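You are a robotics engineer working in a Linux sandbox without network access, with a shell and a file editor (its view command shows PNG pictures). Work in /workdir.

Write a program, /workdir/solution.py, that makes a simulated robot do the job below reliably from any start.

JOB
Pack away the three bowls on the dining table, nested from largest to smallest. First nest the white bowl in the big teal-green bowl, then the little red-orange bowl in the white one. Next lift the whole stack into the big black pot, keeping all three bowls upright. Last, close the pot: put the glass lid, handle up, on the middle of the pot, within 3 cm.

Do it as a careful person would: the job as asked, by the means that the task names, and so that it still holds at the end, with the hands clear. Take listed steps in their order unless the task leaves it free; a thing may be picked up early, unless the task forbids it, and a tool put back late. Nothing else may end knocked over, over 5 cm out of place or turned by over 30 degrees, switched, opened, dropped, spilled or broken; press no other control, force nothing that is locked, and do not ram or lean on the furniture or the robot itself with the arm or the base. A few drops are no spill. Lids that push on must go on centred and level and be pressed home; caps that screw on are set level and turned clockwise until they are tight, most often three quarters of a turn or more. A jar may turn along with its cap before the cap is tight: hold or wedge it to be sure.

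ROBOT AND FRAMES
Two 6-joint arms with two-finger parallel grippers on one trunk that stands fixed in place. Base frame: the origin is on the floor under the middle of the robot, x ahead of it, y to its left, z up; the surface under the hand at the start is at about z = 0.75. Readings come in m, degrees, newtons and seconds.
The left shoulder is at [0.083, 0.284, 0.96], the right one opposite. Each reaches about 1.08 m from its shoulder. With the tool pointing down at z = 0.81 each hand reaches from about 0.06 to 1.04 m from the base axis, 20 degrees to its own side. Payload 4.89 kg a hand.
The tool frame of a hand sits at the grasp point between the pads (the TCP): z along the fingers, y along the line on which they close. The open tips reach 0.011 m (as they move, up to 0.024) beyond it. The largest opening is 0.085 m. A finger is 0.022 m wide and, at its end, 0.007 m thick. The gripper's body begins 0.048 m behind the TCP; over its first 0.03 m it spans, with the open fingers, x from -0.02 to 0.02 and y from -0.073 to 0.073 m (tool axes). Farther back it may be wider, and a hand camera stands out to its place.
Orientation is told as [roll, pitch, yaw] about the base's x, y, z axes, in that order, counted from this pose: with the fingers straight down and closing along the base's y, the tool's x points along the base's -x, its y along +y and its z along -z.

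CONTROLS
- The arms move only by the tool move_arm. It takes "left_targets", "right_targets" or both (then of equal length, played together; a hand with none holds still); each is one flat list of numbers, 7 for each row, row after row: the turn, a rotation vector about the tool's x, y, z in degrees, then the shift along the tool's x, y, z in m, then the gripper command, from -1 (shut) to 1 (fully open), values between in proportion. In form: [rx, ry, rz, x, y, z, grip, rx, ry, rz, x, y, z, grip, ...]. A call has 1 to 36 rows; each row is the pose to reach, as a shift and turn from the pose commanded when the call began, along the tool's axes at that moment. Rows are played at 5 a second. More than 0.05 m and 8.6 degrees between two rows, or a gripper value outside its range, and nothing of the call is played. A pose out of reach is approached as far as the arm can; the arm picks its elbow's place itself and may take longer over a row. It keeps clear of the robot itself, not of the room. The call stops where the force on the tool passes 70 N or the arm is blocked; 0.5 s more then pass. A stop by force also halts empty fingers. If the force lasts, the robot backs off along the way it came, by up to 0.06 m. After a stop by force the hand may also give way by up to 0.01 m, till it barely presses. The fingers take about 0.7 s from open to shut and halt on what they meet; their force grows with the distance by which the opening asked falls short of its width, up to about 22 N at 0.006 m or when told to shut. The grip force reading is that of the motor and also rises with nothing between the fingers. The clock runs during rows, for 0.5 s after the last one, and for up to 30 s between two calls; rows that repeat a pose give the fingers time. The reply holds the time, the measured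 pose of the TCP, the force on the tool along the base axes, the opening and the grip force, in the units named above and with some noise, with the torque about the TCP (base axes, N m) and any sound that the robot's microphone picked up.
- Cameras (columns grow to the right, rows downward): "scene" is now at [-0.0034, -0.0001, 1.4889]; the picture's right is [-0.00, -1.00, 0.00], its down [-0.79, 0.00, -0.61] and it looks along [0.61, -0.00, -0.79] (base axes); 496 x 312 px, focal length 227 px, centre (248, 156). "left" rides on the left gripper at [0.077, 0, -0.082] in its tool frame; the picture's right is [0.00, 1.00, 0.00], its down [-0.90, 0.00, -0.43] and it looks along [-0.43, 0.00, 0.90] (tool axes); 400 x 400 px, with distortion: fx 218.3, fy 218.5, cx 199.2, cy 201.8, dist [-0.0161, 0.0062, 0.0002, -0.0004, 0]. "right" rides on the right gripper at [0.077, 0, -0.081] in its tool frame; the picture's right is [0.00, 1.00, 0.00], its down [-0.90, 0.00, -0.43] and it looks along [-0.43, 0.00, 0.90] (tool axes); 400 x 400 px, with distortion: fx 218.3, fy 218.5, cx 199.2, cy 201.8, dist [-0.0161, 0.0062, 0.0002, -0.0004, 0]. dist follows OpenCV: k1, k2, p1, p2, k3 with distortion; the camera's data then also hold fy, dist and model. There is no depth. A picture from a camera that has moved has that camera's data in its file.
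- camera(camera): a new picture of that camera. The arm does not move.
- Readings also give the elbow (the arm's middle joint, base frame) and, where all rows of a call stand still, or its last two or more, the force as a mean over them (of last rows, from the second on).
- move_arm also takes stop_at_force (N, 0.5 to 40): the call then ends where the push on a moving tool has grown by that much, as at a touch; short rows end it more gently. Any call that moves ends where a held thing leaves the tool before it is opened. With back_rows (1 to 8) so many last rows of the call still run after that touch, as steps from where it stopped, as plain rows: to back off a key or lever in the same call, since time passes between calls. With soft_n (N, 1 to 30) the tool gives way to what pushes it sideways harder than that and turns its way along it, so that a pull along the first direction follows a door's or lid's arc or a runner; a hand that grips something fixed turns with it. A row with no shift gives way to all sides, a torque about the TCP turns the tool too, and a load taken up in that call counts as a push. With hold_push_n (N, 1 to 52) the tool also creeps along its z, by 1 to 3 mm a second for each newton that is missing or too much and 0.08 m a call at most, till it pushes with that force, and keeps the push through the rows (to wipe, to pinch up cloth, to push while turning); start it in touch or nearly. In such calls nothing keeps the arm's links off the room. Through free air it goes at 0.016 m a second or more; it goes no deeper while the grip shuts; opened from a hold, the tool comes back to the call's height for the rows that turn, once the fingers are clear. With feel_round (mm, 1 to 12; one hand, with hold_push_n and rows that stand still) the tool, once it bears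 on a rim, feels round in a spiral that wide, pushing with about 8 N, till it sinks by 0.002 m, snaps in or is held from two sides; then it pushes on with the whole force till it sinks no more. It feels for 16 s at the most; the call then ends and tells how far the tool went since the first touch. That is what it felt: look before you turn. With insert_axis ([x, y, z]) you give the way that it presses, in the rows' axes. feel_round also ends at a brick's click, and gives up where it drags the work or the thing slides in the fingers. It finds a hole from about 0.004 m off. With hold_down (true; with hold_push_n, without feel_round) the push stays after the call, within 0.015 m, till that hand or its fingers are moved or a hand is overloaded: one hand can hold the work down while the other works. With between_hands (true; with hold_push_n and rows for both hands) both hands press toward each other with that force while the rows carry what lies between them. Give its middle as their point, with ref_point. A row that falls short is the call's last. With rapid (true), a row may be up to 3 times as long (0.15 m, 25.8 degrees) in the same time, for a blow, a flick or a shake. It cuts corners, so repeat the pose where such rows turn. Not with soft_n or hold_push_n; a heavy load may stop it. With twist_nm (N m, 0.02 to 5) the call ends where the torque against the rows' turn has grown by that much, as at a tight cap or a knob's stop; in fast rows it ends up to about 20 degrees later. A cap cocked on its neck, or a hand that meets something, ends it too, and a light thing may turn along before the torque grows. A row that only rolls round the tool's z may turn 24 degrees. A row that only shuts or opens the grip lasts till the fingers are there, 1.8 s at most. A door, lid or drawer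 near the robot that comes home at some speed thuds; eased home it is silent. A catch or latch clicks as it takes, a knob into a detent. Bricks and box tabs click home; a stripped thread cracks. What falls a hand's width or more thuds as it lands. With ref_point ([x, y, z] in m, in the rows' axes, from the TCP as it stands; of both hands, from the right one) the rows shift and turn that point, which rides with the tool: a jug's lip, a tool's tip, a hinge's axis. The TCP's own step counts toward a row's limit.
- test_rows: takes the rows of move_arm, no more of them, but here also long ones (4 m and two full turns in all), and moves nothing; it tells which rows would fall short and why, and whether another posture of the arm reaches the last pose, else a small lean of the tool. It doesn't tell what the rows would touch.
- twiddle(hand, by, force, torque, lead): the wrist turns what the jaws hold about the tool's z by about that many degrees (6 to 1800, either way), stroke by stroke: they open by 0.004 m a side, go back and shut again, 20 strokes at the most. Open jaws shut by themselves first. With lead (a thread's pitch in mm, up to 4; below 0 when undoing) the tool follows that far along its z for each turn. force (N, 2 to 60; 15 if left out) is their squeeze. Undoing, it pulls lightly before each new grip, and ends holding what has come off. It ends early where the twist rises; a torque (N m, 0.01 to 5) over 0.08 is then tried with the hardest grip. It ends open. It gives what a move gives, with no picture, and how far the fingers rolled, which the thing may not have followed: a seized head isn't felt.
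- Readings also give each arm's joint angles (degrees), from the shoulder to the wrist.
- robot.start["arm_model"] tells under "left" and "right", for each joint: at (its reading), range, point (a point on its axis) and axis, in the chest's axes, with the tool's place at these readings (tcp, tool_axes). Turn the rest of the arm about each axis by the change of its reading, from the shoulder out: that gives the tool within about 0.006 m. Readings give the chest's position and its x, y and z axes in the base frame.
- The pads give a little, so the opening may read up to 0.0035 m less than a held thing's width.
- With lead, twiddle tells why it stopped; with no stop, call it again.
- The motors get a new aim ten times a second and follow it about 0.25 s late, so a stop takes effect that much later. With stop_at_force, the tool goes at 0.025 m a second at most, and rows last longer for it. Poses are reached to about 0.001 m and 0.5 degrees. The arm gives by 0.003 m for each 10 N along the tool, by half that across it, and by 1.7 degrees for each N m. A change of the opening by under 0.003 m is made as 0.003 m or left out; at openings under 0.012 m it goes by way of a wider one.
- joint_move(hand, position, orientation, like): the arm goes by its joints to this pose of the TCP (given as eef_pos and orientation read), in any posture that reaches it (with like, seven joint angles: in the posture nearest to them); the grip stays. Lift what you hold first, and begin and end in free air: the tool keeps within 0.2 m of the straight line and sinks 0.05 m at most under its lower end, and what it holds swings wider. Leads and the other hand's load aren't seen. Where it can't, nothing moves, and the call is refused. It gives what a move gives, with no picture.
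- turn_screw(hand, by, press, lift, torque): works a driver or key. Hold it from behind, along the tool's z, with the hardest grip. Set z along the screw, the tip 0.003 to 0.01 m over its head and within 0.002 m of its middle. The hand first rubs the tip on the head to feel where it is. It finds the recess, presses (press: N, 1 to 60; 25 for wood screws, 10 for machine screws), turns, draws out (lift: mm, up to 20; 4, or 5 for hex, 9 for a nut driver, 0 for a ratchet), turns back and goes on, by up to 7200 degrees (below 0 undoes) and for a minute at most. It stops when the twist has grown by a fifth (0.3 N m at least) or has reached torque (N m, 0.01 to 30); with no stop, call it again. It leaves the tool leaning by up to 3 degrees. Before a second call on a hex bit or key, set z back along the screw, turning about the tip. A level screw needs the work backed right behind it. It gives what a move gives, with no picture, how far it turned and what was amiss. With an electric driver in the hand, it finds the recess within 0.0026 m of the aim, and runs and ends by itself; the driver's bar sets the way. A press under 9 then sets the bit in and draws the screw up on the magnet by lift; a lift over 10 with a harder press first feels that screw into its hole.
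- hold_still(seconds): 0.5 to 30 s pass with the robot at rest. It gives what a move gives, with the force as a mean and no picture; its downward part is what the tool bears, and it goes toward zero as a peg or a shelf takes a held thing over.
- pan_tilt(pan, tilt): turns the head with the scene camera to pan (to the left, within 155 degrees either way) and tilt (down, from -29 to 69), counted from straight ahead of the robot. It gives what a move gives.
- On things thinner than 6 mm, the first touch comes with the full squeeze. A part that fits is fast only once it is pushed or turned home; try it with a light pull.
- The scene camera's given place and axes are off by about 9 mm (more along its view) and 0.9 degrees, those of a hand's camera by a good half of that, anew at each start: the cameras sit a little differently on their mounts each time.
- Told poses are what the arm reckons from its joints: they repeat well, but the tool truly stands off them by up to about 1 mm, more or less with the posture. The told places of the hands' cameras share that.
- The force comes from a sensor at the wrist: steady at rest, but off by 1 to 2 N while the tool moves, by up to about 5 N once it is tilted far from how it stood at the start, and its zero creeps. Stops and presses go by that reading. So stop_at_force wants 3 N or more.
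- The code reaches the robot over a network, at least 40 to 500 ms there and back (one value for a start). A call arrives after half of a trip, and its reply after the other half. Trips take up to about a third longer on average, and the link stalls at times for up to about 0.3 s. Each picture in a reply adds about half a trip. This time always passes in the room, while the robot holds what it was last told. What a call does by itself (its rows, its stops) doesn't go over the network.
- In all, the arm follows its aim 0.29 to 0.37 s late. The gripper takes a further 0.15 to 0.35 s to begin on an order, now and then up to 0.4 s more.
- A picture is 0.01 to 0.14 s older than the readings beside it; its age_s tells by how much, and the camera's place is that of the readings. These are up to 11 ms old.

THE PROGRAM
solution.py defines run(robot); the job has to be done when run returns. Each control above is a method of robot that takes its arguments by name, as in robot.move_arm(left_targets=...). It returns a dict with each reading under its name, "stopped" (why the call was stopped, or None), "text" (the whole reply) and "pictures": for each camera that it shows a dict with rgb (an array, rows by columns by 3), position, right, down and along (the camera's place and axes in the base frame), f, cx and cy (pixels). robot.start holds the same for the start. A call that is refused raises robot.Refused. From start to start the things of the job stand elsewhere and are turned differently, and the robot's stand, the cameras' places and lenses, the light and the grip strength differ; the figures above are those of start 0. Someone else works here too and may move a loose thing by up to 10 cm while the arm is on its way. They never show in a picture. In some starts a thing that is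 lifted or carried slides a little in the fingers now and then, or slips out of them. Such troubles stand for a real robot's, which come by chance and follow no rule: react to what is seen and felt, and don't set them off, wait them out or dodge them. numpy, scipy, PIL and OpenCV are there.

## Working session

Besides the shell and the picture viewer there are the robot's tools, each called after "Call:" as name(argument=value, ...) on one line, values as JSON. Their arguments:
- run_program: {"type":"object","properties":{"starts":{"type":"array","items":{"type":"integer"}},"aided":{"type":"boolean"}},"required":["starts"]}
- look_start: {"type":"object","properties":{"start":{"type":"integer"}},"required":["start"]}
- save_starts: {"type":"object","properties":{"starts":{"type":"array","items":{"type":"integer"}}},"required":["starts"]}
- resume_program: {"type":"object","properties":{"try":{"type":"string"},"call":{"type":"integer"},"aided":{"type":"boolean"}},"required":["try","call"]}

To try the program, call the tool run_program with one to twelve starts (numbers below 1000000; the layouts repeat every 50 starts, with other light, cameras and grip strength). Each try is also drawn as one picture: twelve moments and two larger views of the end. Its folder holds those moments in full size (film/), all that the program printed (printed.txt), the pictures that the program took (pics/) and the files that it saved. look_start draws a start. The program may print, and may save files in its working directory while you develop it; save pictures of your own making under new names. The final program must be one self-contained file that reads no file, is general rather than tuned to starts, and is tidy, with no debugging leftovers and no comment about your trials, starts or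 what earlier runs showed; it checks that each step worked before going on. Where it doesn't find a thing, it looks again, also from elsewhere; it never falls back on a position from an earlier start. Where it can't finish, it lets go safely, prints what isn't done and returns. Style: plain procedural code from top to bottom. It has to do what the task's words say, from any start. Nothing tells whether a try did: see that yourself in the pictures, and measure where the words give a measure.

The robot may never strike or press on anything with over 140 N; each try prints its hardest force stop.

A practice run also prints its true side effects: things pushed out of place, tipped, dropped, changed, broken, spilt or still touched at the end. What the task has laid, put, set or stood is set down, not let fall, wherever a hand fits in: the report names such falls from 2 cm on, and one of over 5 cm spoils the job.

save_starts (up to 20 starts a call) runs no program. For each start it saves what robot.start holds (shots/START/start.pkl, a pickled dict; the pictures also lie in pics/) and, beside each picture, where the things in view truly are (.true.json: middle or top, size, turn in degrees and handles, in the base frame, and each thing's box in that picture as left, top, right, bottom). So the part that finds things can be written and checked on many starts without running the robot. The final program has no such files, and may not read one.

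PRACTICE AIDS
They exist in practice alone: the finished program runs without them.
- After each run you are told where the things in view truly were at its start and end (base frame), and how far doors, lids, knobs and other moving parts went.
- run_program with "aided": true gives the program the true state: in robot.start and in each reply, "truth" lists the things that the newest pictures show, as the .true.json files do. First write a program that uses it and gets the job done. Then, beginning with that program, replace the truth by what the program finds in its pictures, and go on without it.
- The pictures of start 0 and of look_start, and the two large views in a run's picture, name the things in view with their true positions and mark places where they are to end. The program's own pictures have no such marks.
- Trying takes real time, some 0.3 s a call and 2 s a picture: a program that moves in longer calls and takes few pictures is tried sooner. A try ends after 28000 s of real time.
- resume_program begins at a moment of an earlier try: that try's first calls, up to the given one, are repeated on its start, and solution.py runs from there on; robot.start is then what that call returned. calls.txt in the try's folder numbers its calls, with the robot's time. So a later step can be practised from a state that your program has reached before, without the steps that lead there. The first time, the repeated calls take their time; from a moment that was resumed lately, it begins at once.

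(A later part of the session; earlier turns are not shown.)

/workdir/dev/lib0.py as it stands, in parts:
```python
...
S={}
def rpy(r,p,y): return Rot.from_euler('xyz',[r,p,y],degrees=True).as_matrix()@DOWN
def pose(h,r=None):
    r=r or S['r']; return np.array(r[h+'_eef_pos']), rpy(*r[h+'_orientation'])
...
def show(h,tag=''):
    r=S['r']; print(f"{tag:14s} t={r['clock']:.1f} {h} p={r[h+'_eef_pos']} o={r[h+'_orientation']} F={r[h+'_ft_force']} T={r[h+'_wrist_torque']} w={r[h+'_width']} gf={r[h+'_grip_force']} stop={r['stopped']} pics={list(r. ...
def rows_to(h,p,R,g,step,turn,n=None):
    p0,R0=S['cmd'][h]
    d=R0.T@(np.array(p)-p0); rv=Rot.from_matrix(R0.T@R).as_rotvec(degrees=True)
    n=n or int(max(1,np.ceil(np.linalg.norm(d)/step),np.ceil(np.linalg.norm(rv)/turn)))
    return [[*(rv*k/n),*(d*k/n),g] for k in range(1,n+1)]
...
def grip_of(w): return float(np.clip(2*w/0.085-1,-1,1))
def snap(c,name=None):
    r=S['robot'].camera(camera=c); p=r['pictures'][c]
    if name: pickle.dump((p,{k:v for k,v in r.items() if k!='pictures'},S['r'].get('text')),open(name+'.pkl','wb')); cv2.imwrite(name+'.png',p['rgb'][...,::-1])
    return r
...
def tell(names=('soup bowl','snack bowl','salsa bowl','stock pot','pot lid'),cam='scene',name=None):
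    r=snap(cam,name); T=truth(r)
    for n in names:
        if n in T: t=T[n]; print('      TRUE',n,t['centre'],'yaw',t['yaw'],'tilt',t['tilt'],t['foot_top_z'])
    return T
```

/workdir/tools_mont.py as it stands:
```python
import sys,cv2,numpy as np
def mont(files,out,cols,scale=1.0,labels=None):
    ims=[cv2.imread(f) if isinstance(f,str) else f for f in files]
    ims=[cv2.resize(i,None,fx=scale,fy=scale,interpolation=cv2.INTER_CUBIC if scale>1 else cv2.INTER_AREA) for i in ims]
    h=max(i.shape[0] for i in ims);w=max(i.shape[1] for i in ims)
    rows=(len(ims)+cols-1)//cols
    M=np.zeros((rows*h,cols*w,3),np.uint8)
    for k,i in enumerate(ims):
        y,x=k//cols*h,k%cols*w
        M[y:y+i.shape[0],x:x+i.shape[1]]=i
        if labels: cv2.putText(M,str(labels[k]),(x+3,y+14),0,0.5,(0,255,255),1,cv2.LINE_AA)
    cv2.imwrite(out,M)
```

Call:
run_program(starts=[0], aided=true)

```text
start 0: the program ran to its end; ended at 135 s after 73 calls; force stops 0; side effects: none; picture: runs/004_start0/film.png
truly, at the start (base frame, m): soup bowl middle [0.38, 0.333, 0.783], turned -136.0 degrees; snack bowl middle [0.414, 0.056, 0.796], turned 8.0 degrees; salsa bowl middle [0.61, 0.37, 0.772], turned 90.0 degrees; stock pot top [0.72, 0.08, 0.755], turned 90.0 degrees; pot lid middle [0.564, -0.264, 0.783], turned 11.0 degrees; stock pot middle [0.72, 0.08, 0.816], turned 90.0 degrees; domino middle [0.564, 0.409, 0.754], turned 160.0 degrees; domino middle [0.582, 0.461, 0.754], turned 137.0 degrees; domino middle [0.57, 0.511, 0.754], turned -176.0 degrees; domino middle [0.644, 0.46, 0.754], turned 152.0 degrees; domino middle [0.627, 0.51, 0.754], turned -118.0 degrees; domino box middle [0.43, 0.6, 0.775], turned 94.0 degrees; domino middle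 [0.692, 0.493, 0.754], turned 164.0 degrees; domino middle [0.535, 0.597, 0.754], turned -26.0 degrees; domino middle [0.621, 0.581, 0.754], turned 157.0 degrees; domino middle [0.734, 0.462, 0.754], turned -129.0 degrees
truly, at the end (base frame, m): soup bowl middle [0.429, 0.053, 0.789], turned -130.0 degrees; snack bowl middle [0.425, 0.069, 0.795], turned 15.0 degrees; salsa bowl middle [0.428, 0.04, 0.785], turned 98.0 degrees; stock pot top [0.72, 0.08, 0.755], turned 90.0 degrees; pot lid middle [0.564, -0.264, 0.783], turned 11.0 degrees; stock pot middle [0.72, 0.08, 0.816], turned 90.0 degrees; domino middle [0.562, 0.411, 0.754], turned 160.0 degrees; domino box middle [0.43, 0.6, 0.775], turned 94.0 degrees
   TRUE stock pot [0.72, 0.08, 0.816] yaw 90.0 tilt 0 [0.75, 0.882]
      TRUE pot lid [0.564, -0.264, 0.783] yaw 11.0 tilt 0 [0.75, 0.817]
               t=108.2 left p=[0.4251, 0.1806, 0.9134] o=[-14.1, 0.2, -0.2] F=[-0.5, -0.1, -0.7] T=[-0.01, -0.06, 0.03] w=0.018 gf=0.1 stop=None pics=[]
               t=109.2 left p=[0.4251, 0.1806, 0.8939] o=[-14.1, 0.2, -0.2] F=[0.1, 0.2, -0.2] T=[-0.04, 0.02, 0.03] w=0.018 gf=0.0 stop=None pics=[]
down 0.02      t=111.1 left p=[0.4256, 0.1687, 0.8451] o=[-14.1, 0.2, -0.2] F=[0.0, 0.5, -0.4] T=[-0.08, 0.0, 0.03] w=0.018 gf=0.1 stop=None pics=[]
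shut           t=113.4 left p=[0.4254, 0.1682, 0.8456] o=[-14.8, 0.1, -0.2] F=[0.1, -2.6, 1.6] T=[-0.36, 0.0, 0.0] w=0.0036 gf=18.1 stop=None pics=[]
lift           t=115.5 left p=[0.4253, 0.1687, 0.8599] o=[-13.5, 0.3, -0.2] F=[0.0, -1.3, -6.7] T=[0.33, 0.08, 0.01] w=0.004 gf=19.3 stop=None pics=[]
      TRUE snack bowl [0.425, 0.072, 0.8] yaw 15.0 tilt 6 [0.743, 0.858]
lift           t=117.9 left p=[0.4249, 0.168, 0.875] o=[-13.4, 0.3, -0.2] F=[0.0, -1.3, -7.6] T=[0.37, 0.08, 0.0] w=0.0056 gf=21.6 stop=None pics=[]
      TRUE snack bowl [0.425, 0.077, 0.805] yaw 15.0 tilt 12 [0.734, 0.876]
lift           t=120.4 left p=[0.4252, 0.1686, 0.89] o=[-13.6, 0.1, -0.2] F=[-0.4, -0.6, -7.7] T=[0.4, 0.12, -0.05] w=0.0076 gf=21.9 stop=None pics=[]
      TRUE snack bowl [0.425, 0.084, 0.81] yaw 14.0 tilt 19 [0.725, 0.894]
still          t=126.5 left p=[0.4253, 0.1685, 0.8901] o=[-13.7, 0.0, -0.3] F=[-0.6, -0.4, -7.4] T=[0.36, 0.1, -0.05] w=0.0076 gf=21.9 stop=None pics=[]
      mean [-0.56, -0.36, -7.34]
      TRUE snack bowl [0.425, 0.084, 0.81] yaw 14.0 tilt 19 [0.725, 0.894]
set            t=130.0 left p=[0.4258, 0.1696, 0.849] o=[-14.6, -0.3, -0.3] F=[-0.3, 4.2, 0.3] T=[-0.07, 0.03, -0.02] w=0.0032 gf=18.4 stop=None pics=[]
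open           t=132.9 left p=[0.4257, 0.1689, 0.8495] o=[-14.9, -0.3, -0.3] F=[0.2, -0.2, -0.6] T=[0.01, 0.05, 0.02] w=0.014 gf=0.0 stop=None pics=[]
               t=134.6 left p=[0.4254, 0.1831, 0.9033] o=[-13.9, 0.1, -0.3] F=[0.1, -0.2, -1.0] T=[-0.01, 0.02, 0.01] w=0.014 gf=0.0 stop=None pics=[]
      TRUE soup bowl [0.429, 0.053, 0.789] yaw -130.0 tilt 0 [0.757, 0.822]
      TRUE snack bowl [0.425, 0.069, 0.795] yaw 15.0 tilt 0 [0.75, 0.841]
      TRUE salsa bowl [0.428, 0.04, 0.785] yaw 98.0 tilt 0 [0.764, 0.807]
      TRUE stock pot [0.72, 0.08, 0.816] yaw 90.0 tilt 0 [0.75, 0.882]
      TRUE pot lid [0.564, -0.264, 0.783] yaw 11.0 tilt 0 [0.75, 0.817]
```

```bash
cd /workdir; cut -c1-220 runs/004_start0/printed.txt | sed 's/ pics=\[\]//; s/stop=None//' | grep -v '^   *t='
```

```text
down           t=7.4 left p=[0.3797, 0.4066, 0.8172] o=[-14.1, 0.0, 0.0] F=[0.2, -0.4, 0.0] T=[0.05, 0.04, 0.03] w=0.03 gf=0.0 
shut           t=9.7 left p=[0.3798, 0.4063, 0.8177] o=[-14.7, -0.3, -0.2] F=[-0.3, -1.8, 2.4] T=[-0.34, -0.08, -0.08] w=0.0036 gf=18.9 
up             t=11.8 left p=[0.3799, 0.4062, 0.9371] o=[-13.8, 0.0, 0.0] F=[0.0, -0.3, -3.4] T=[0.22, 0.02, 0.02] w=0.0036 gf=18.4 
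set            t=19.2 left p=[0.4139, 0.1296, 0.8299] o=[-14.0, 0.0, 0.0] F=[0.4, 0.1, -2.9] T=[0.1, 0.03, 0.04] w=0.0032 gf=18.3 stop=stopped in row 6 (left hand): the force on the tool changed by as much as was asked; 
open           t=21.3 left p=[0.4142, 0.1288, 0.8314] o=[-13.9, -0.1, -0.1] F=[-0.4, -2.7, 3.1] T=[0.09, 0.0, 0.01] w=0.0132 gf=0.1 
      TRUE soup bowl [0.415, 0.059, 0.789] yaw -135.0 tilt 0 [0.757, 0.822]
      TRUE snack bowl [0.414, 0.056, 0.795] yaw 7.0 tilt 0 [0.75, 0.841]
      TRUE salsa bowl [0.61, 0.37, 0.772] yaw 90.0 tilt 2 [0.749, 0.795]
      TRUE stock pot [0.72, 0.08, 0.816] yaw 90.0 tilt 0 [0.75, 0.882]
      TRUE pot lid [0.564, -0.264, 0.783] yaw 11.0 tilt 0 [0.75, 0.817]
down           t=30.7 left p=[0.6101, 0.3202, 0.8005] o=[15.0, 0.0, 0.1] F=[0.0, 0.0, 1.0] T=[-0.03, 0.0, -0.01] w=0.03 gf=0.0 
shut           t=32.9 left p=[0.6101, 0.3203, 0.801] o=[15.3, 0.0, 0.1] F=[-0.4, 0.6, 2.5] T=[0.25, -0.08, 0.01] w=0.0064 gf=22.2 
up             t=35.0 left p=[0.6097, 0.3199, 0.921] o=[14.8, 0.0, 0.1] F=[-0.2, -0.3, -1.4] T=[-0.01, -0.04, -0.04] w=0.0064 gf=21.3 
set            t=42.5 left p=[0.4141, 0.006, 0.8251] o=[14.9, 0.0, 0.1] F=[-0.1, -0.3, -1.4] T=[-0.02, -0.01, -0.02] w=0.0064 gf=21.3 stop=stopped in row 3 (left hand): the force on the tool changed by as much as was ask
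open           t=44.6 left p=[0.4141, 0.0062, 0.8253] o=[14.9, 0.0, 0.1] F=[0.0, 0.8, 1.0] T=[0.02, -0.04, -0.02] w=0.0136 gf=0.0 
      TRUE soup bowl [0.416, 0.055, 0.789] yaw -136.0 tilt 0 [0.757, 0.822]
      TRUE snack bowl [0.414, 0.056, 0.795] yaw 7.0 tilt 0 [0.75, 0.841]
      TRUE salsa bowl [0.414, 0.054, 0.785] yaw 91.0 tilt 0 [0.764, 0.807]
      TRUE stock pot [0.72, 0.08, 0.816] yaw 90.0 tilt 0 [0.75, 0.882]
      TRUE pot lid [0.564, -0.264, 0.783] yaw 11.0 tilt 0 [0.75, 0.817]
down 0.036     t=53.5 left p=[0.4143, 0.1558, 0.8294] o=[-13.8, -0.2, 0.0] F=[0.1, -0.1, 0.1] T=[0.03, 0.02, 0.03] w=0.018 gf=0.0 
shut           t=55.7 left p=[0.4137, 0.155, 0.8302] o=[-15.1, -0.5, -0.9] F=[-1.9, -2.0, 1.4] T=[-0.64, -0.22, -0.36] w=0.006 gf=21.0 
lift           t=57.8 left p=[0.4144, 0.1556, 0.842] o=[-12.8, 0.2, -0.3] F=[-0.5, -0.4, -8.2] T=[0.62, 0.11, -0.07] w=0.0036 gf=18.1 
      TRUE snack bowl [0.424, 0.061, 0.8] yaw 14.0 tilt 5 [0.744, 0.856]
lift           t=60.2 left p=[0.4146, 0.1565, 0.859] o=[-13.7, 0.1, -0.3] F=[-0.2, 0.1, -9.4] T=[0.75, 0.13, -0.03] w=0.008 gf=21.3 
      TRUE snack bowl [0.424, 0.067, 0.805] yaw 14.0 tilt 12 [0.738, 0.873]
lift           t=62.7 left p=[0.4146, 0.156, 0.8742] o=[-13.7, 0.1, -0.3] F=[0.1, -0.6, -9.7] T=[0.8, 0.1, 0.0] w=0.012 gf=21.6 
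      TRUE snack bowl [0.423, 0.073, 0.81] yaw 14.0 tilt 19 [0.729, 0.89]
still          t=68.8 left p=[0.4145, 0.1561, 0.8743] o=[-13.8, 0.1, -0.3] F=[0.0, -0.3, -9.7] T=[0.76, 0.09, 0.01] w=0.012 gf=22.3 
      mean [-0.01, -0.37, -9.63]
      TRUE snack bowl [0.423, 0.073, 0.81] yaw 14.0 tilt 19 [0.729, 0.89]
set            t=72.3 left p=[0.4145, 0.1569, 0.8338] o=[-15.1, -0.5, -0.4] F=[-1.7, 3.5, -0.2] T=[0.05, -0.15, -0.09] w=0.0036 gf=18.8 
open           t=75.8 left p=[0.4145, 0.1569, 0.8356] o=[-16.4, -0.3, -0.6] F=[-0.1, -0.1, -0.3] T=[-0.01, -0.01, 0.04] w=0.014 gf=0.2 
      TRUE soup bowl [0.428, 0.045, 0.789] yaw -130.0 tilt 0 [0.757, 0.822]
      TRUE snack bowl [0.424, 0.061, 0.795] yaw 14.0 tilt 0 [0.75, 0.841]
      TRUE salsa bowl [0.427, 0.03, 0.786] yaw 98.0 tilt 1 [0.764, 0.808]
      TRUE stock pot [0.72, 0.08, 0.816] yaw 90.0 tilt 0 [0.75, 0.882]
      TRUE pot lid [0.564, -0.264, 0.783] yaw 11.0 tilt 0 [0.75, 0.817]
down 0.028     t=82.6 left p=[0.4246, 0.1628, 0.8374] o=[-13.9, 0.2, -0.1] F=[0.2, 0.3, 0.0] T=[-0.05, 0.03, 0.03] w=0.018 gf=0.1 
shut           t=84.9 left p=[0.4244, 0.1611, 0.8379] o=[-14.8, 0.0, -0.4] F=[-0.4, -2.8, 1.5] T=[-0.49, -0.02, -0.15] w=0.0036 gf=18.6 
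lift           t=87.0 left p=[0.4242, 0.1623, 0.8501] o=[-13.0, 0.2, -0.1] F=[-0.4, -0.9, -7.8] T=[0.43, 0.06, 0.0] w=0.0036 gf=19.0 
      TRUE snack bowl [0.425, 0.066, 0.8] yaw 15.0 tilt 5 [0.744, 0.855]
lift           t=89.4 left p=[0.4242, 0.1632, 0.8672] o=[-13.9, -0.1, -0.1] F=[0.2, 0.0, -7.7] T=[0.54, 0.05, 0.03] w=0.0072 gf=21.4 
      TRUE snack bowl [0.425, 0.073, 0.805] yaw 15.0 tilt 12 [0.734, 0.876]
lift           t=91.9 left p=[0.4248, 0.163, 0.8821] o=[-13.9, 0.0, -0.2] F=[-0.5, 0.0, -8.1] T=[0.54, 0.1, -0.03] w=0.01 gf=22.1 
      TRUE snack bowl [0.425, 0.079, 0.81] yaw 14.0 tilt 18 [0.726, 0.893]
still          t=98.0 left p=[0.4248, 0.163, 0.8821] o=[-13.9, 0.0, -0.2] F=[-0.5, -0.3, -8.2] T=[0.56, 0.06, -0.01] w=0.01 gf=21.8 
      mean [-0.45, -0.26, -8.1]
      TRUE snack bowl [0.425, 0.079, 0.81] yaw 14.0 tilt 18 [0.726, 0.893]
set            t=101.5 left p=[0.4248, 0.1636, 0.8404] o=[-15.2, -0.3, -0.2] F=[-0.8, 3.3, 0.0] T=[-0.15, -0.09, 0.01] w=0.0032 gf=18.4 
open           t=104.4 left p=[0.4246, 0.1641, 0.8402] o=[-16.2, -0.3, -0.2] F=[0.0, 0.1, -0.3] T=[-0.04, 0.01, 0.03] w=0.014 gf=0.1 
      TRUE soup bowl [0.429, 0.049, 0.789] yaw -129.0 tilt 0 [0.757, 0.822]
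      TRUE snack bowl [0.425, 0.065, 0.795] yaw 15.0 tilt 0 [0.75, 0.841]
      TRUE salsa bowl [0.428, 0.035, 0.785] yaw 98.0 tilt 0 [0.764, 0.807]
      TRUE stock pot [0.72, 0.08, 0.816] yaw 90.0 tilt 0 [0.75, 0.882]
      TRUE pot lid [0.564, -0.264, 0.783] yaw 11.0 tilt 0 [0.75, 0.817]
down 0.02      t=111.1 left p=[0.4256, 0.1687, 0.8451] o=[-14.1, 0.2, -0.2] F=[0.0, 0.5, -0.4] T=[-0.08, 0.0, 0.03] w=0.018 gf=0.1 
shut           t=113.4 left p=[0.4254, 0.1682, 0.8456] o=[-14.8, 0.1, -0.2] F=[0.1, -2.6, 1.6] T=[-0.36, 0.0, 0.0] w=0.0036 gf=18.1 
lift           t=115.5 left p=[0.4253, 0.1687, 0.8599] o=[-13.5, 0.3, -0.2] F=[0.0, -1.3, -6.7] T=[0.33, 0.08, 0.01] w=0.004 gf=19.3 
      TRUE snack bowl [0.425, 0.072, 0.8] yaw 15.0 tilt 6 [0.743, 0.858]
lift           t=117.9 left p=[0.4249, 0.168, 0.875] o=[-13.4, 0.3, -0.2] F=[0.0, -1.3, -7.6] T=[0.37, 0.08, 0.0] w=0.0056 gf=21.6 
      TRUE snack bowl [0.425, 0.077, 0.805] yaw 15.0 tilt 12 [0.734, 0.876]
lift           t=120.4 left p=[0.4252, 0.1686, 0.89] o=[-13.6, 0.1, -0.2] F=[-0.4, -0.6, -7.7] T=[0.4, 0.12, -0.05] w=0.0076 gf=21.9 
      TRUE snack bowl [0.425, 0.084, 0.81] yaw 14.0 tilt 19 [0.725, 0.894]
still          t=126.5 left p=[0.4253, 0.1685, 0.8901] o=[-13.7, 0.0, -0.3] F=[-0.6, -0.4, -7.4] T=[0.36, 0.1, -0.05] w=0.0076 gf=21.9 
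      mean [-0.56, -0.36, -7.34]
      TRUE snack bowl [0.425, 0.084, 0.81] yaw 14.0 tilt 19 [0.725, 0.894]
set            t=130.0 left p=[0.4258, 0.1696, 0.849] o=[-14.6, -0.3, -0.3] F=[-0.3, 4.2, 0.3] T=[-0.07, 0.03, -0.02] w=0.0032 gf=18.4 
open           t=132.9 left p=[0.4257, 0.1689, 0.8495] o=[-14.9, -0.3, -0.3] F=[0.2, -0.2, -0.6] T=[0.01, 0.05, 0.02] w=0.014 gf=0.0 
      TRUE soup bowl [0.429, 0.053, 0.789] yaw -130.0 tilt 0 [0.757, 0.822]
      TRUE snack bowl [0.425, 0.069, 0.795] yaw 15.0 tilt 0 [0.75, 0.841]
      TRUE salsa bowl [0.428, 0.04, 0.785] yaw 98.0 tilt 0 [0.764, 0.807]
      TRUE stock pot [0.72, 0.08, 0.816] yaw 90.0 tilt 0 [0.75, 0.882]
      TRUE pot lid [0.564, -0.264, 0.783] yaw 11.0 tilt 0 [0.75, 0.817]
```

```bash
cd /workdir; sed -n 20,32p runs/004_start0/calls.txt; cat >> dev/lib0.py <<'E'
def go2(pl=None,Rl=None,pr=None,Rr=None,g=None,step=0.04,turn=8,hold=0,tag='',**kw):
    tg={'left':(pl,Rl),'right':(pr,Rr)}; n=1
    for h in tg:
        p,R=tg[h]; tg[h]=(S['cmd'][h][0] if p is None else np.array(p,float),S['cmd'][h][1] if R is None else R)
        if g is not None: S['g'][h]=g
        n=max(n,len(rows_to(h,*tg[h],S['g'][h],step,turn)))
    n=min(n,36-hold); a={}
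    for h in tg:
        rows=rows_to(h,*tg[h],S['g'][h],step,turn,n); rows+=[rows[-1]]*hold
        a[h+'_targets']=[float(x) for x in np.ravel(rows)]
    r=S['robot'].move_arm(**a,**kw); S['r']=r
    for h in tg:
        S['cmd'][h]=pose(h) if r['stopped'] or np.linalg.norm(pose(h)[0]-tg[h][0])>0.01 else tg[h]
        show(h,tag)
    return r
def resume(robot):
    S['robot']=robot; r=robot.hold_still(seconds=0.5); S['r']=r
    S['cmd']={h:pose(h) for h in('left','right')}; S['g']={h:grip_of(r[h+'_width']) for h in('left','right')}
E
cat > dev/e4.py <<'E'
def run(robot):
    resume(robot)
    c=np.array([0.414,0.056,0]); pot=np.array([0.72,0.08,0]); R=rpy(0,0,0)
    d=0.012; e=np.array([0,0.1012,0]); z=lambda v:np.array([0,0,v]); zt=0.841-d+0.024
    go2(c+e+z(zt+0.06),R,c-e+z(zt+0.06),R,g=grip_of(0.026))
    go2(c+e+z(zt),R,c-e+z(zt),R,step=0.015,hold=1,tag='down')
    go2(g=-1,hold=3,tag='shut'); tell(['snack bowl'],'left','shut')
    go2(c+e+z(zt+0.03),R,c-e+z(zt+0.03),R,step=0.008,hold=2,tag='lift'); tell(['snack bowl'],'left')
    go2(c+e+z(zt+0.16),R,c-e+z(zt+0.16),R,step=0.02,tag='up')
    go2(pot+e+z(zt+0.16),R,pot-e+z(zt+0.16),R,step=0.02,hold=2,tag='over'); tell(['snack bowl'],'left','overL'); snap('right','overR'); snap('scene','overS')
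    go2(pot+e+z(zt+0.06),R,pot-e+z(zt+0.06),R,step=0.015,hold=2,tag='0.06'); tell(['snack bowl'],'left','inL'); snap('right','inR')
    for dz in (0.045,0.035,0.025,0.02,0.016,0.013,0.01,0.007,0.004):
        r=go2(pot+e+z(zt+dz),R,pot-e+z(zt+dz),R,step=0.005,hold=2,tag=str(dz))
        if max(r['left_ft_force'][2],r['right_ft_force'][2])>2: break
    tell(['snack bowl','stock pot'],'left','lowL'); snap('right','lowR')
    w=r['left_width']
    go2(g=grip_of(w+0.004),hold=3,tag='open')
    tell(cam='left',name='openL')
    go2(pot+e+z(zt+0.06),R,pot-e+z(zt+0.06),R,step=0.01,tag='out')
    go2(pot+e+z(zt+0.2)+[0,0.1,0],R,pot-e+z(zt+0.2)-[0,0.1,0],R,tag='out')
    tell(cam='left',name='endL')
E
cat dev/lib0.py dev/e4.py > solution.py
```

```text
20 41.2 s move_arm
21 42.5 s move_arm
22 44.6 s move_arm
23 46.0 s move_arm
24 48.0 s move_arm
25 48.3 s camera
26 50.5 s move_arm
27 51.6 s move_arm
28 53.5 s move_arm
29 55.7 s move_arm
30 57.8 s move_arm
31 58.0 s camera
32 60.2 s move_arm
```

Call:
resume_program(try="runs/004_start0", call=25, aided=true)

```text
start 0: the program ran to its end; ended at 91 s after 29 calls; force stops 0; side effects: none; picture: runs/005_start0/film.png
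truly, at the start (base frame, m): soup bowl middle [0.38, 0.333, 0.783], turned -136.0 degrees; snack bowl middle [0.414, 0.056, 0.796], turned 8.0 degrees; salsa bowl middle [0.61, 0.37, 0.772], turned 90.0 degrees; stock pot top [0.72, 0.08, 0.755], turned 90.0 degrees; pot lid middle [0.564, -0.264, 0.783], turned 11.0 degrees; stock pot middle [0.72, 0.08, 0.816], turned 90.0 degrees; domino middle [0.564, 0.409, 0.754], turned 160.0 degrees; domino middle [0.582, 0.461, 0.754], turned 137.0 degrees; domino middle [0.57, 0.511, 0.754], turned -176.0 degrees; domino middle [0.644, 0.46, 0.754], turned 152.0 degrees; domino middle [0.627, 0.51, 0.754], turned -118.0 degrees; domino box middle [0.43, 0.6, 0.775], turned 94.0 degrees; domino middle [0.692, 0.493, 0.754], turned 164.0 degrees; domino middle [0.535, 0.597, 0.754], turned -26.0 degrees; domino middle [0.621, 0.581, 0.754], turned 157.0 degrees; domino middle [0.734, 0.462, 0.754], turned -129.0 degrees
truly, at the end (base frame, m): soup bowl middle [0.719, 0.079, 0.794], turned -133.0 degrees; snack bowl middle [0.715, 0.079, 0.8], turned 12.0 degrees; salsa bowl middle [0.717, 0.078, 0.79], turned 94.0 degrees; stock pot top [0.72, 0.08, 0.755], turned 90.0 degrees; pot lid middle [0.564, -0.264, 0.783], turned 11.0 degrees; stock pot middle [0.72, 0.08, 0.816], turned 90.0 degrees; domino middle [0.759, 0.404, 0.754], turned 158.0 degrees; domino middle [0.818, 0.427, 0.754], turned -20.0 degrees; domino middle [0.734, 0.462, 0.754], turned -129.0 degrees; domino middle [0.644, 0.46, 0.754], turned 152.0 degrees; remote cooler key middle [0.939, -0.124, 0.77], slid to -0.0 (shut 0.0, open 0.002); domino middle [0.562, 0.411, 0.754], turned 160.0 degrees; domino middle [0.692, 0.493, 0.754], turned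 164.0 degrees; domino middle [0.582, 0.461, 0.754], turned 137.0 degrees; remote warmer key middle [0.966, -0.147, 0.77], slid to -0.0 (shut 0.0, open 0.002); domino middle [0.818, 0.507, 0.754], turned -72.0 degrees
truly, parts that move: remote cooler key slides from 0 (shut) to 2 (open) mm: -0 at the start, -0 to -0 on the way, -0 at the end; remote warmer key slides from 0 (shut) to 2 (open) mm: -0 at the start, -0 to -0 on the way, -0 at the end; remote power key slides from 0 (shut) to 2 (open) mm: -0 at the start, -0 to -0 on the way, -0 at the end
p=[0.7213, -0.0198, 0.8676] o=[0.6, -0.1, -0.8] F=[4.8, 4.1, -4.4] T=[0.3, -0.04, -0.45] w=0.008 gf=21.5 stop=None pics=[]
0.013          t=81.4 left p=[0.7183, 0.1791, 0.8655] o=[-0.4, 0.3, -0.8] F=[-5.3, -4.9, -0.1] T=[-0.26, 0.03, -0.45] w=0.008 gf=21.9 stop=None pics=[]
0.013          t=81.4 right p=[0.7215, -0.0197, 0.8656] o=[0.7, -0.2, -0.8] F=[4.4, 5.4, -1.8] T=[0.25, -0.02, -0.48] w=0.008 gf=21.5 stop=None pics=[]
0.01           t=82.9 left p=[0.7184, 0.1791, 0.8654] o=[-0.2, 0.2, -0.9] F=[-6.7, -3.5, 5.9] T=[-0.08, 0.25, -0.54] w=0.008 gf=21.7 stop=None pics=[]
0.01           t=82.9 right p=[0.7214, -0.0196, 0.8654] o=[0.5, -0.2, -0.9] F=[5.7, 4.0, 2.0] T=[0.12, -0.17, -0.57] w=0.008 gf=21.8 stop=None pics=[]
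      TRUE snack bowl [0.72, 0.08, 0.807] yaw 9.0 tilt 0 [0.761, 0.853]
      TRUE stock pot [0.72, 0.08, 0.816] yaw 90.0 tilt 0 [0.75, 0.882]
open           t=86.5 left p=[0.7177, 0.1792, 0.8667] o=[-0.1, 0.3, -1.7] F=[-0.1, 0.0, 2.5] T=[0.03, -0.03, 0.01] w=0.0124 gf=0.1 stop=None pics=[]
open           t=86.5 right p=[0.7217, -0.0194, 0.8666] o=[0.5, -0.5, -1.7] F=[-1.8, 1.2, 2.3] T=[-0.1, -0.09, -0.06] w=0.0112 gf=0.2 stop=None pics=[]
      TRUE soup bowl [0.719, 0.079, 0.794] yaw -133.0 tilt 0 [0.762, 0.827]
      TRUE snack bowl [0.715, 0.079, 0.8] yaw 12.0 tilt 0 [0.755, 0.846]
      TRUE salsa bowl [0.717, 0.078, 0.79] yaw 94.0 tilt 0 [0.769, 0.812]
      TRUE stock pot [0.72, 0.08, 0.816] yaw 90.0 tilt 0 [0.75, 0.882]
      TRUE pot lid [0.564, -0.264, 0.783] yaw 11.0 tilt 0 [0.75, 0.817]
out            t=89.0 left p=[0.7199, 0.1813, 0.913] o=[0.0, -0.1, -0.1] F=[-0.2, -0.1, -0.2] T=[0.01, -0.03, 0.0] w=0.0124 gf=0.0 stop=None pics=[]
out            t=89.0 right p=[0.7197, -0.021, 0.9127] o=[0.1, 0.0, 0.1] F=[0.2, -0.4, -0.5] T=[0.03, 0.03, -0.01] w=0.0116 gf=0.1 stop=None pics=[]
out            t=90.9 left p=[0.7204, 0.281, 1.053] o=[-0.1, -0.1, -0.1] F=[-0.1, 0.0, -0.5] T=[0.02, -0.02, 0.0] w=0.0124 gf=0.0 stop=None pics=[]
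out            t=90.9 right p=[0.7199, -0.1214, 1.0531] o=[0.2, 0.0, 0.1] F=[0.3, 0.1, 0.4] T=[-0.04, 0.05, -0.01] w=0.0116 gf=0.0 stop=None pics=[]
      TRUE soup bowl [0.719, 0.079, 0.794] yaw -133.0 tilt 0 [0.762, 0.827]
      TRUE snack bowl [0.715, 0.079, 0.8] yaw 12.0 tilt 0 [0.755, 0.846]
      TRUE salsa bowl [0.717, 0.078, 0.79] yaw 94.0 tilt 0 [0.769, 0.812]
      TRUE stock pot [0.72, 0.08, 0.816] yaw 90.0 tilt 0 [0.75, 0.882]
      TRUE pot lid [0.564, -0.264, 0.783] yaw 11.0 tilt 0 [0.75, 0.817]
```

```bash
cd /workdir; ls runs; D=$(ls -d runs/005*); python3 -c "
from tools_mont import *
mont([f'$D/{n}.png' for n in ('shut','overL','overR','inL','inR','lowL','lowR','openL','endL')],'v/a.png',3,1.2)
"; cut -c1-220 $D/printed.txt | sed 's/ pics=\[\]//; s/stop=None//'
```

```text
002_start0
003_start0
004_start0
005_start0
               t=52.4 left p=[0.4138, 0.1572, 0.913] o=[-0.1, 0.0, 0.1] F=[-0.1, 0.0, 0.5] T=[0.0, 0.0, 0.0] w=0.026 gf=0.1 
               t=52.4 right p=[0.4138, -0.0456, 0.9129] o=[0.1, 0.1, 0.1] F=[-0.5, -0.7, 0.9] T=[0.07, -0.09, -0.02] w=0.0264 gf=0.1 
down           t=54.4 left p=[0.4143, 0.1577, 0.8536] o=[0.1, 0.0, 0.1] F=[0.2, -0.4, 0.5] T=[0.06, 0.03, 0.0] w=0.026 gf=0.1 
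down           t=54.4 right p=[0.4138, -0.0453, 0.8532] o=[0.2, 0.1, 0.1] F=[-0.5, 0.1, 0.6] T=[-0.03, -0.04, -0.01] w=0.0264 gf=0.2 
shut           t=56.7 left p=[0.4135, 0.1554, 0.8535] o=[-0.6, 0.1, -0.8] F=[-2.9, -7.7, 0.4] T=[-0.31, 0.07, -0.42] w=0.008 gf=21.6 
shut           t=56.7 right p=[0.4149, -0.0431, 0.8537] o=[0.8, -0.1, -0.7] F=[4.3, 6.7, 0.3] T=[0.36, -0.04, -0.44] w=0.0084 gf=21.7 
      TRUE snack bowl [0.414, 0.056, 0.796] yaw 8.0 tilt 0 [0.75, 0.841]
lift           t=59.2 left p=[0.4124, 0.1554, 0.8814] o=[-0.6, 0.2, -0.8] F=[-5.0, -6.7, -5.0] T=[-0.34, -0.04, -0.45] w=0.008 gf=21.7 
lift           t=59.2 right p=[0.4155, -0.0432, 0.8816] o=[0.8, -0.1, -0.8] F=[3.9, 6.9, -4.3] T=[0.34, -0.06, -0.48] w=0.008 gf=21.8 
      TRUE snack bowl [0.414, 0.056, 0.823] yaw 9.0 tilt 0 [0.778, 0.869]
up             t=61.8 left p=[0.4125, 0.1548, 1.0109] o=[-0.6, 0.4, -0.9] F=[-5.3, -7.0, -5.2] T=[-0.31, 0.06, -0.51] w=0.008 gf=21.7 
up             t=61.8 right p=[0.4153, -0.0435, 1.0116] o=[0.8, -0.2, -0.8] F=[4.3, 7.0, -5.3] T=[0.31, -0.17, -0.51] w=0.008 gf=21.8 
over           t=66.3 left p=[0.7187, 0.1794, 1.0103] o=[-0.5, 0.4, -0.8] F=[-4.6, -4.6, -4.7] T=[-0.26, 0.1, -0.47] w=0.008 gf=21.8 
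over           t=66.3 right p=[0.7212, -0.0199, 1.0109] o=[0.6, -0.2, -0.8] F=[4.2, 4.3, -4.3] T=[0.28, -0.16, -0.45] w=0.008 gf=21.6 
      TRUE snack bowl [0.72, 0.08, 0.953] yaw 9.0 tilt 0 [0.906, 0.999]
0.06           t=70.2 left p=[0.7183, 0.1793, 0.9106] o=[-0.5, 0.3, -0.9] F=[-4.9, -4.4, -4.5] T=[-0.26, 0.06, -0.49] w=0.008 gf=21.5 
0.06           t=70.2 right p=[0.7211, -0.0197, 0.9116] o=[0.7, -0.2, -0.9] F=[5.0, 4.0, -4.1] T=[0.3, -0.06, -0.49] w=0.008 gf=21.6 
      TRUE snack bowl [0.72, 0.08, 0.853] yaw 9.0 tilt 0 [0.807, 0.899]
0.045          t=73.0 left p=[0.718, 0.179, 0.8958] o=[-0.5, 0.4, -0.8] F=[-4.2, -5.2, -4.7] T=[-0.3, 0.12, -0.43] w=0.008 gf=22.2 
0.045          t=73.0 right p=[0.721, -0.0198, 0.8961] o=[0.7, -0.2, -0.8] F=[4.5, 5.4, -3.8] T=[0.28, -0.06, -0.47] w=0.008 gf=21.8 
0.035          t=74.9 left p=[0.7182, 0.1793, 0.8849] o=[-0.5, 0.4, -0.9] F=[-5.1, -4.6, -4.8] T=[-0.27, 0.08, -0.5] w=0.008 gf=21.8 
0.035          t=74.9 right p=[0.7205, -0.0198, 0.8857] o=[0.7, -0.1, -0.9] F=[4.8, 4.4, -3.8] T=[0.28, -0.1, -0.51] w=0.008 gf=21.5 
0.025          t=76.8 left p=[0.7186, 0.1792, 0.8756] o=[-0.6, 0.3, -0.9] F=[-4.6, -5.7, -4.6] T=[-0.3, 0.1, -0.48] w=0.008 gf=22.0 
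0.025          t=76.8 right p=[0.7214, -0.0199, 0.8764] o=[0.7, -0.2, -0.8] F=[4.8, 6.0, -3.9] T=[0.23, -0.05, -0.48] w=0.008 gf=21.3 
0.02           t=78.4 left p=[0.7185, 0.1795, 0.8707] o=[-0.5, 0.4, -0.9] F=[-4.5, -4.4, -4.5] T=[-0.3, 0.11, -0.49] w=0.008 gf=22.3 
0.02           t=78.4 right p=[0.721, -0.0199, 0.8718] o=[0.7, -0.2, -0.8] F=[5.0, 4.3, -4.5] T=[0.29, -0.04, -0.48] w=0.008 gf=21.8 
0.016          t=79.9 left p=[0.7182, 0.1795, 0.8663] o=[-0.5, 0.3, -0.9] F=[-4.5, -4.2, -4.3] T=[-0.31, 0.09, -0.48] w=0.008 gf=21.8 
0.016          t=79.9 right p=[0.7213, -0.0198, 0.8676] o=[0.6, -0.1, -0.8] F=[4.8, 4.1, -4.4] T=[0.3, -0.04, -0.45] w=0.008 gf=21.5 
0.013          t=81.4 left p=[0.7183, 0.1791, 0.8655] o=[-0.4, 0.3, -0.8] F=[-5.3, -4.9, -0.1] T=[-0.26, 0.03, -0.45] w=0.008 gf=21.9 
0.013          t=81.4 right p=[0.7215, -0.0197, 0.8656] o=[0.7, -0.2, -0.8] F=[4.4, 5.4, -1.8] T=[0.25, -0.02, -0.48] w=0.008 gf=21.5 
0.01           t=82.9 left p=[0.7184, 0.1791, 0.8654] o=[-0.2, 0.2, -0.9] F=[-6.7, -3.5, 5.9] T=[-0.08, 0.25, -0.54] w=0.008 gf=21.7 
0.01           t=82.9 right p=[0.7214, -0.0196, 0.8654] o=[0.5, -0.2, -0.9] F=[5.7, 4.0, 2.0] T=[0.12, -0.17, -0.57] w=0.008 gf=21.8 
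      TRUE snack bowl [0.72, 0.08, 0.807] yaw 9.0 tilt 0 [0.761, 0.853]
      TRUE stock pot [0.72, 0.08, 0.816] yaw 90.0 tilt 0 [0.75, 0.882]
open           t=86.5 left p=[0.7177, 0.1792, 0.8667] o=[-0.1, 0.3, -1.7] F=[-0.1, 0.0, 2.5] T=[0.03, -0.03, 0.01] w=0.0124 gf=0.1 
open           t=86.5 right p=[0.7217, -0.0194, 0.8666] o=[0.5, -0.5, -1.7] F=[-1.8, 1.2, 2.3] T=[-0.1, -0.09, -0.06] w=0.0112 gf=0.2 
      TRUE soup bowl [0.719, 0.079, 0.794] yaw -133.0 tilt 0 [0.762, 0.827]
      TRUE snack bowl [0.715, 0.079, 0.8] yaw 12.0 tilt 0 [0.755, 0.846]
      TRUE salsa bowl [0.717, 0.078, 0.79] yaw 94.0 tilt 0 [0.769, 0.812]
      TRUE stock pot [0.72, 0.08, 0.816] yaw 90.0 tilt 0 [0.75, 0.882]
      TRUE pot lid [0.564, -0.264, 0.783] yaw 11.0 tilt 0 [0.75, 0.817]
out            t=89.0 left p=[0.7199, 0.1813, 0.913] o=[0.0, -0.1, -0.1] F=[-0.2, -0.1, -0.2] T=[0.01, -0.03, 0.0] w=0.0124 gf=0.0 
out            t=89.0 right p=[0.7197, -0.021, 0.9127] o=[0.1, 0.0, 0.1] F=[0.2, -0.4, -0.5] T=[0.03, 0.03, -0.01] w=0.0116 gf=0.1 
out            t=90.9 left p=[0.7204, 0.281, 1.053] o=[-0.1, -0.1, -0.1] F=[-0.1, 0.0, -0.5] T=[0.02, -0.02, 0.0] w=0.0124 gf=0.0 
out            t=90.9 right p=[0.7199, -0.1214, 1.0531] o=[0.2, 0.0, 0.1] F=[0.3, 0.1, 0.4] T=[-0.04, 0.05, -0.01] w=0.0116 gf=0.0 
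      TRUE soup bowl [0.719, 0.079, 0.794] yaw -133.0 tilt 0 [0.762, 0.827]
      TRUE snack bowl [0.715, 0.079, 0.8] yaw 12.0 tilt 0 [0.755, 0.846]
      TRUE salsa bowl [0.717, 0.078, 0.79] yaw 94.0 tilt 0 [0.769, 0.812]
      TRUE stock pot [0.72, 0.08, 0.816] yaw 90.0 tilt 0 [0.75, 0.882]
      TRUE pot lid [0.564, -0.264, 0.783] yaw 11.0 tilt 0 [0.75, 0.817]
```

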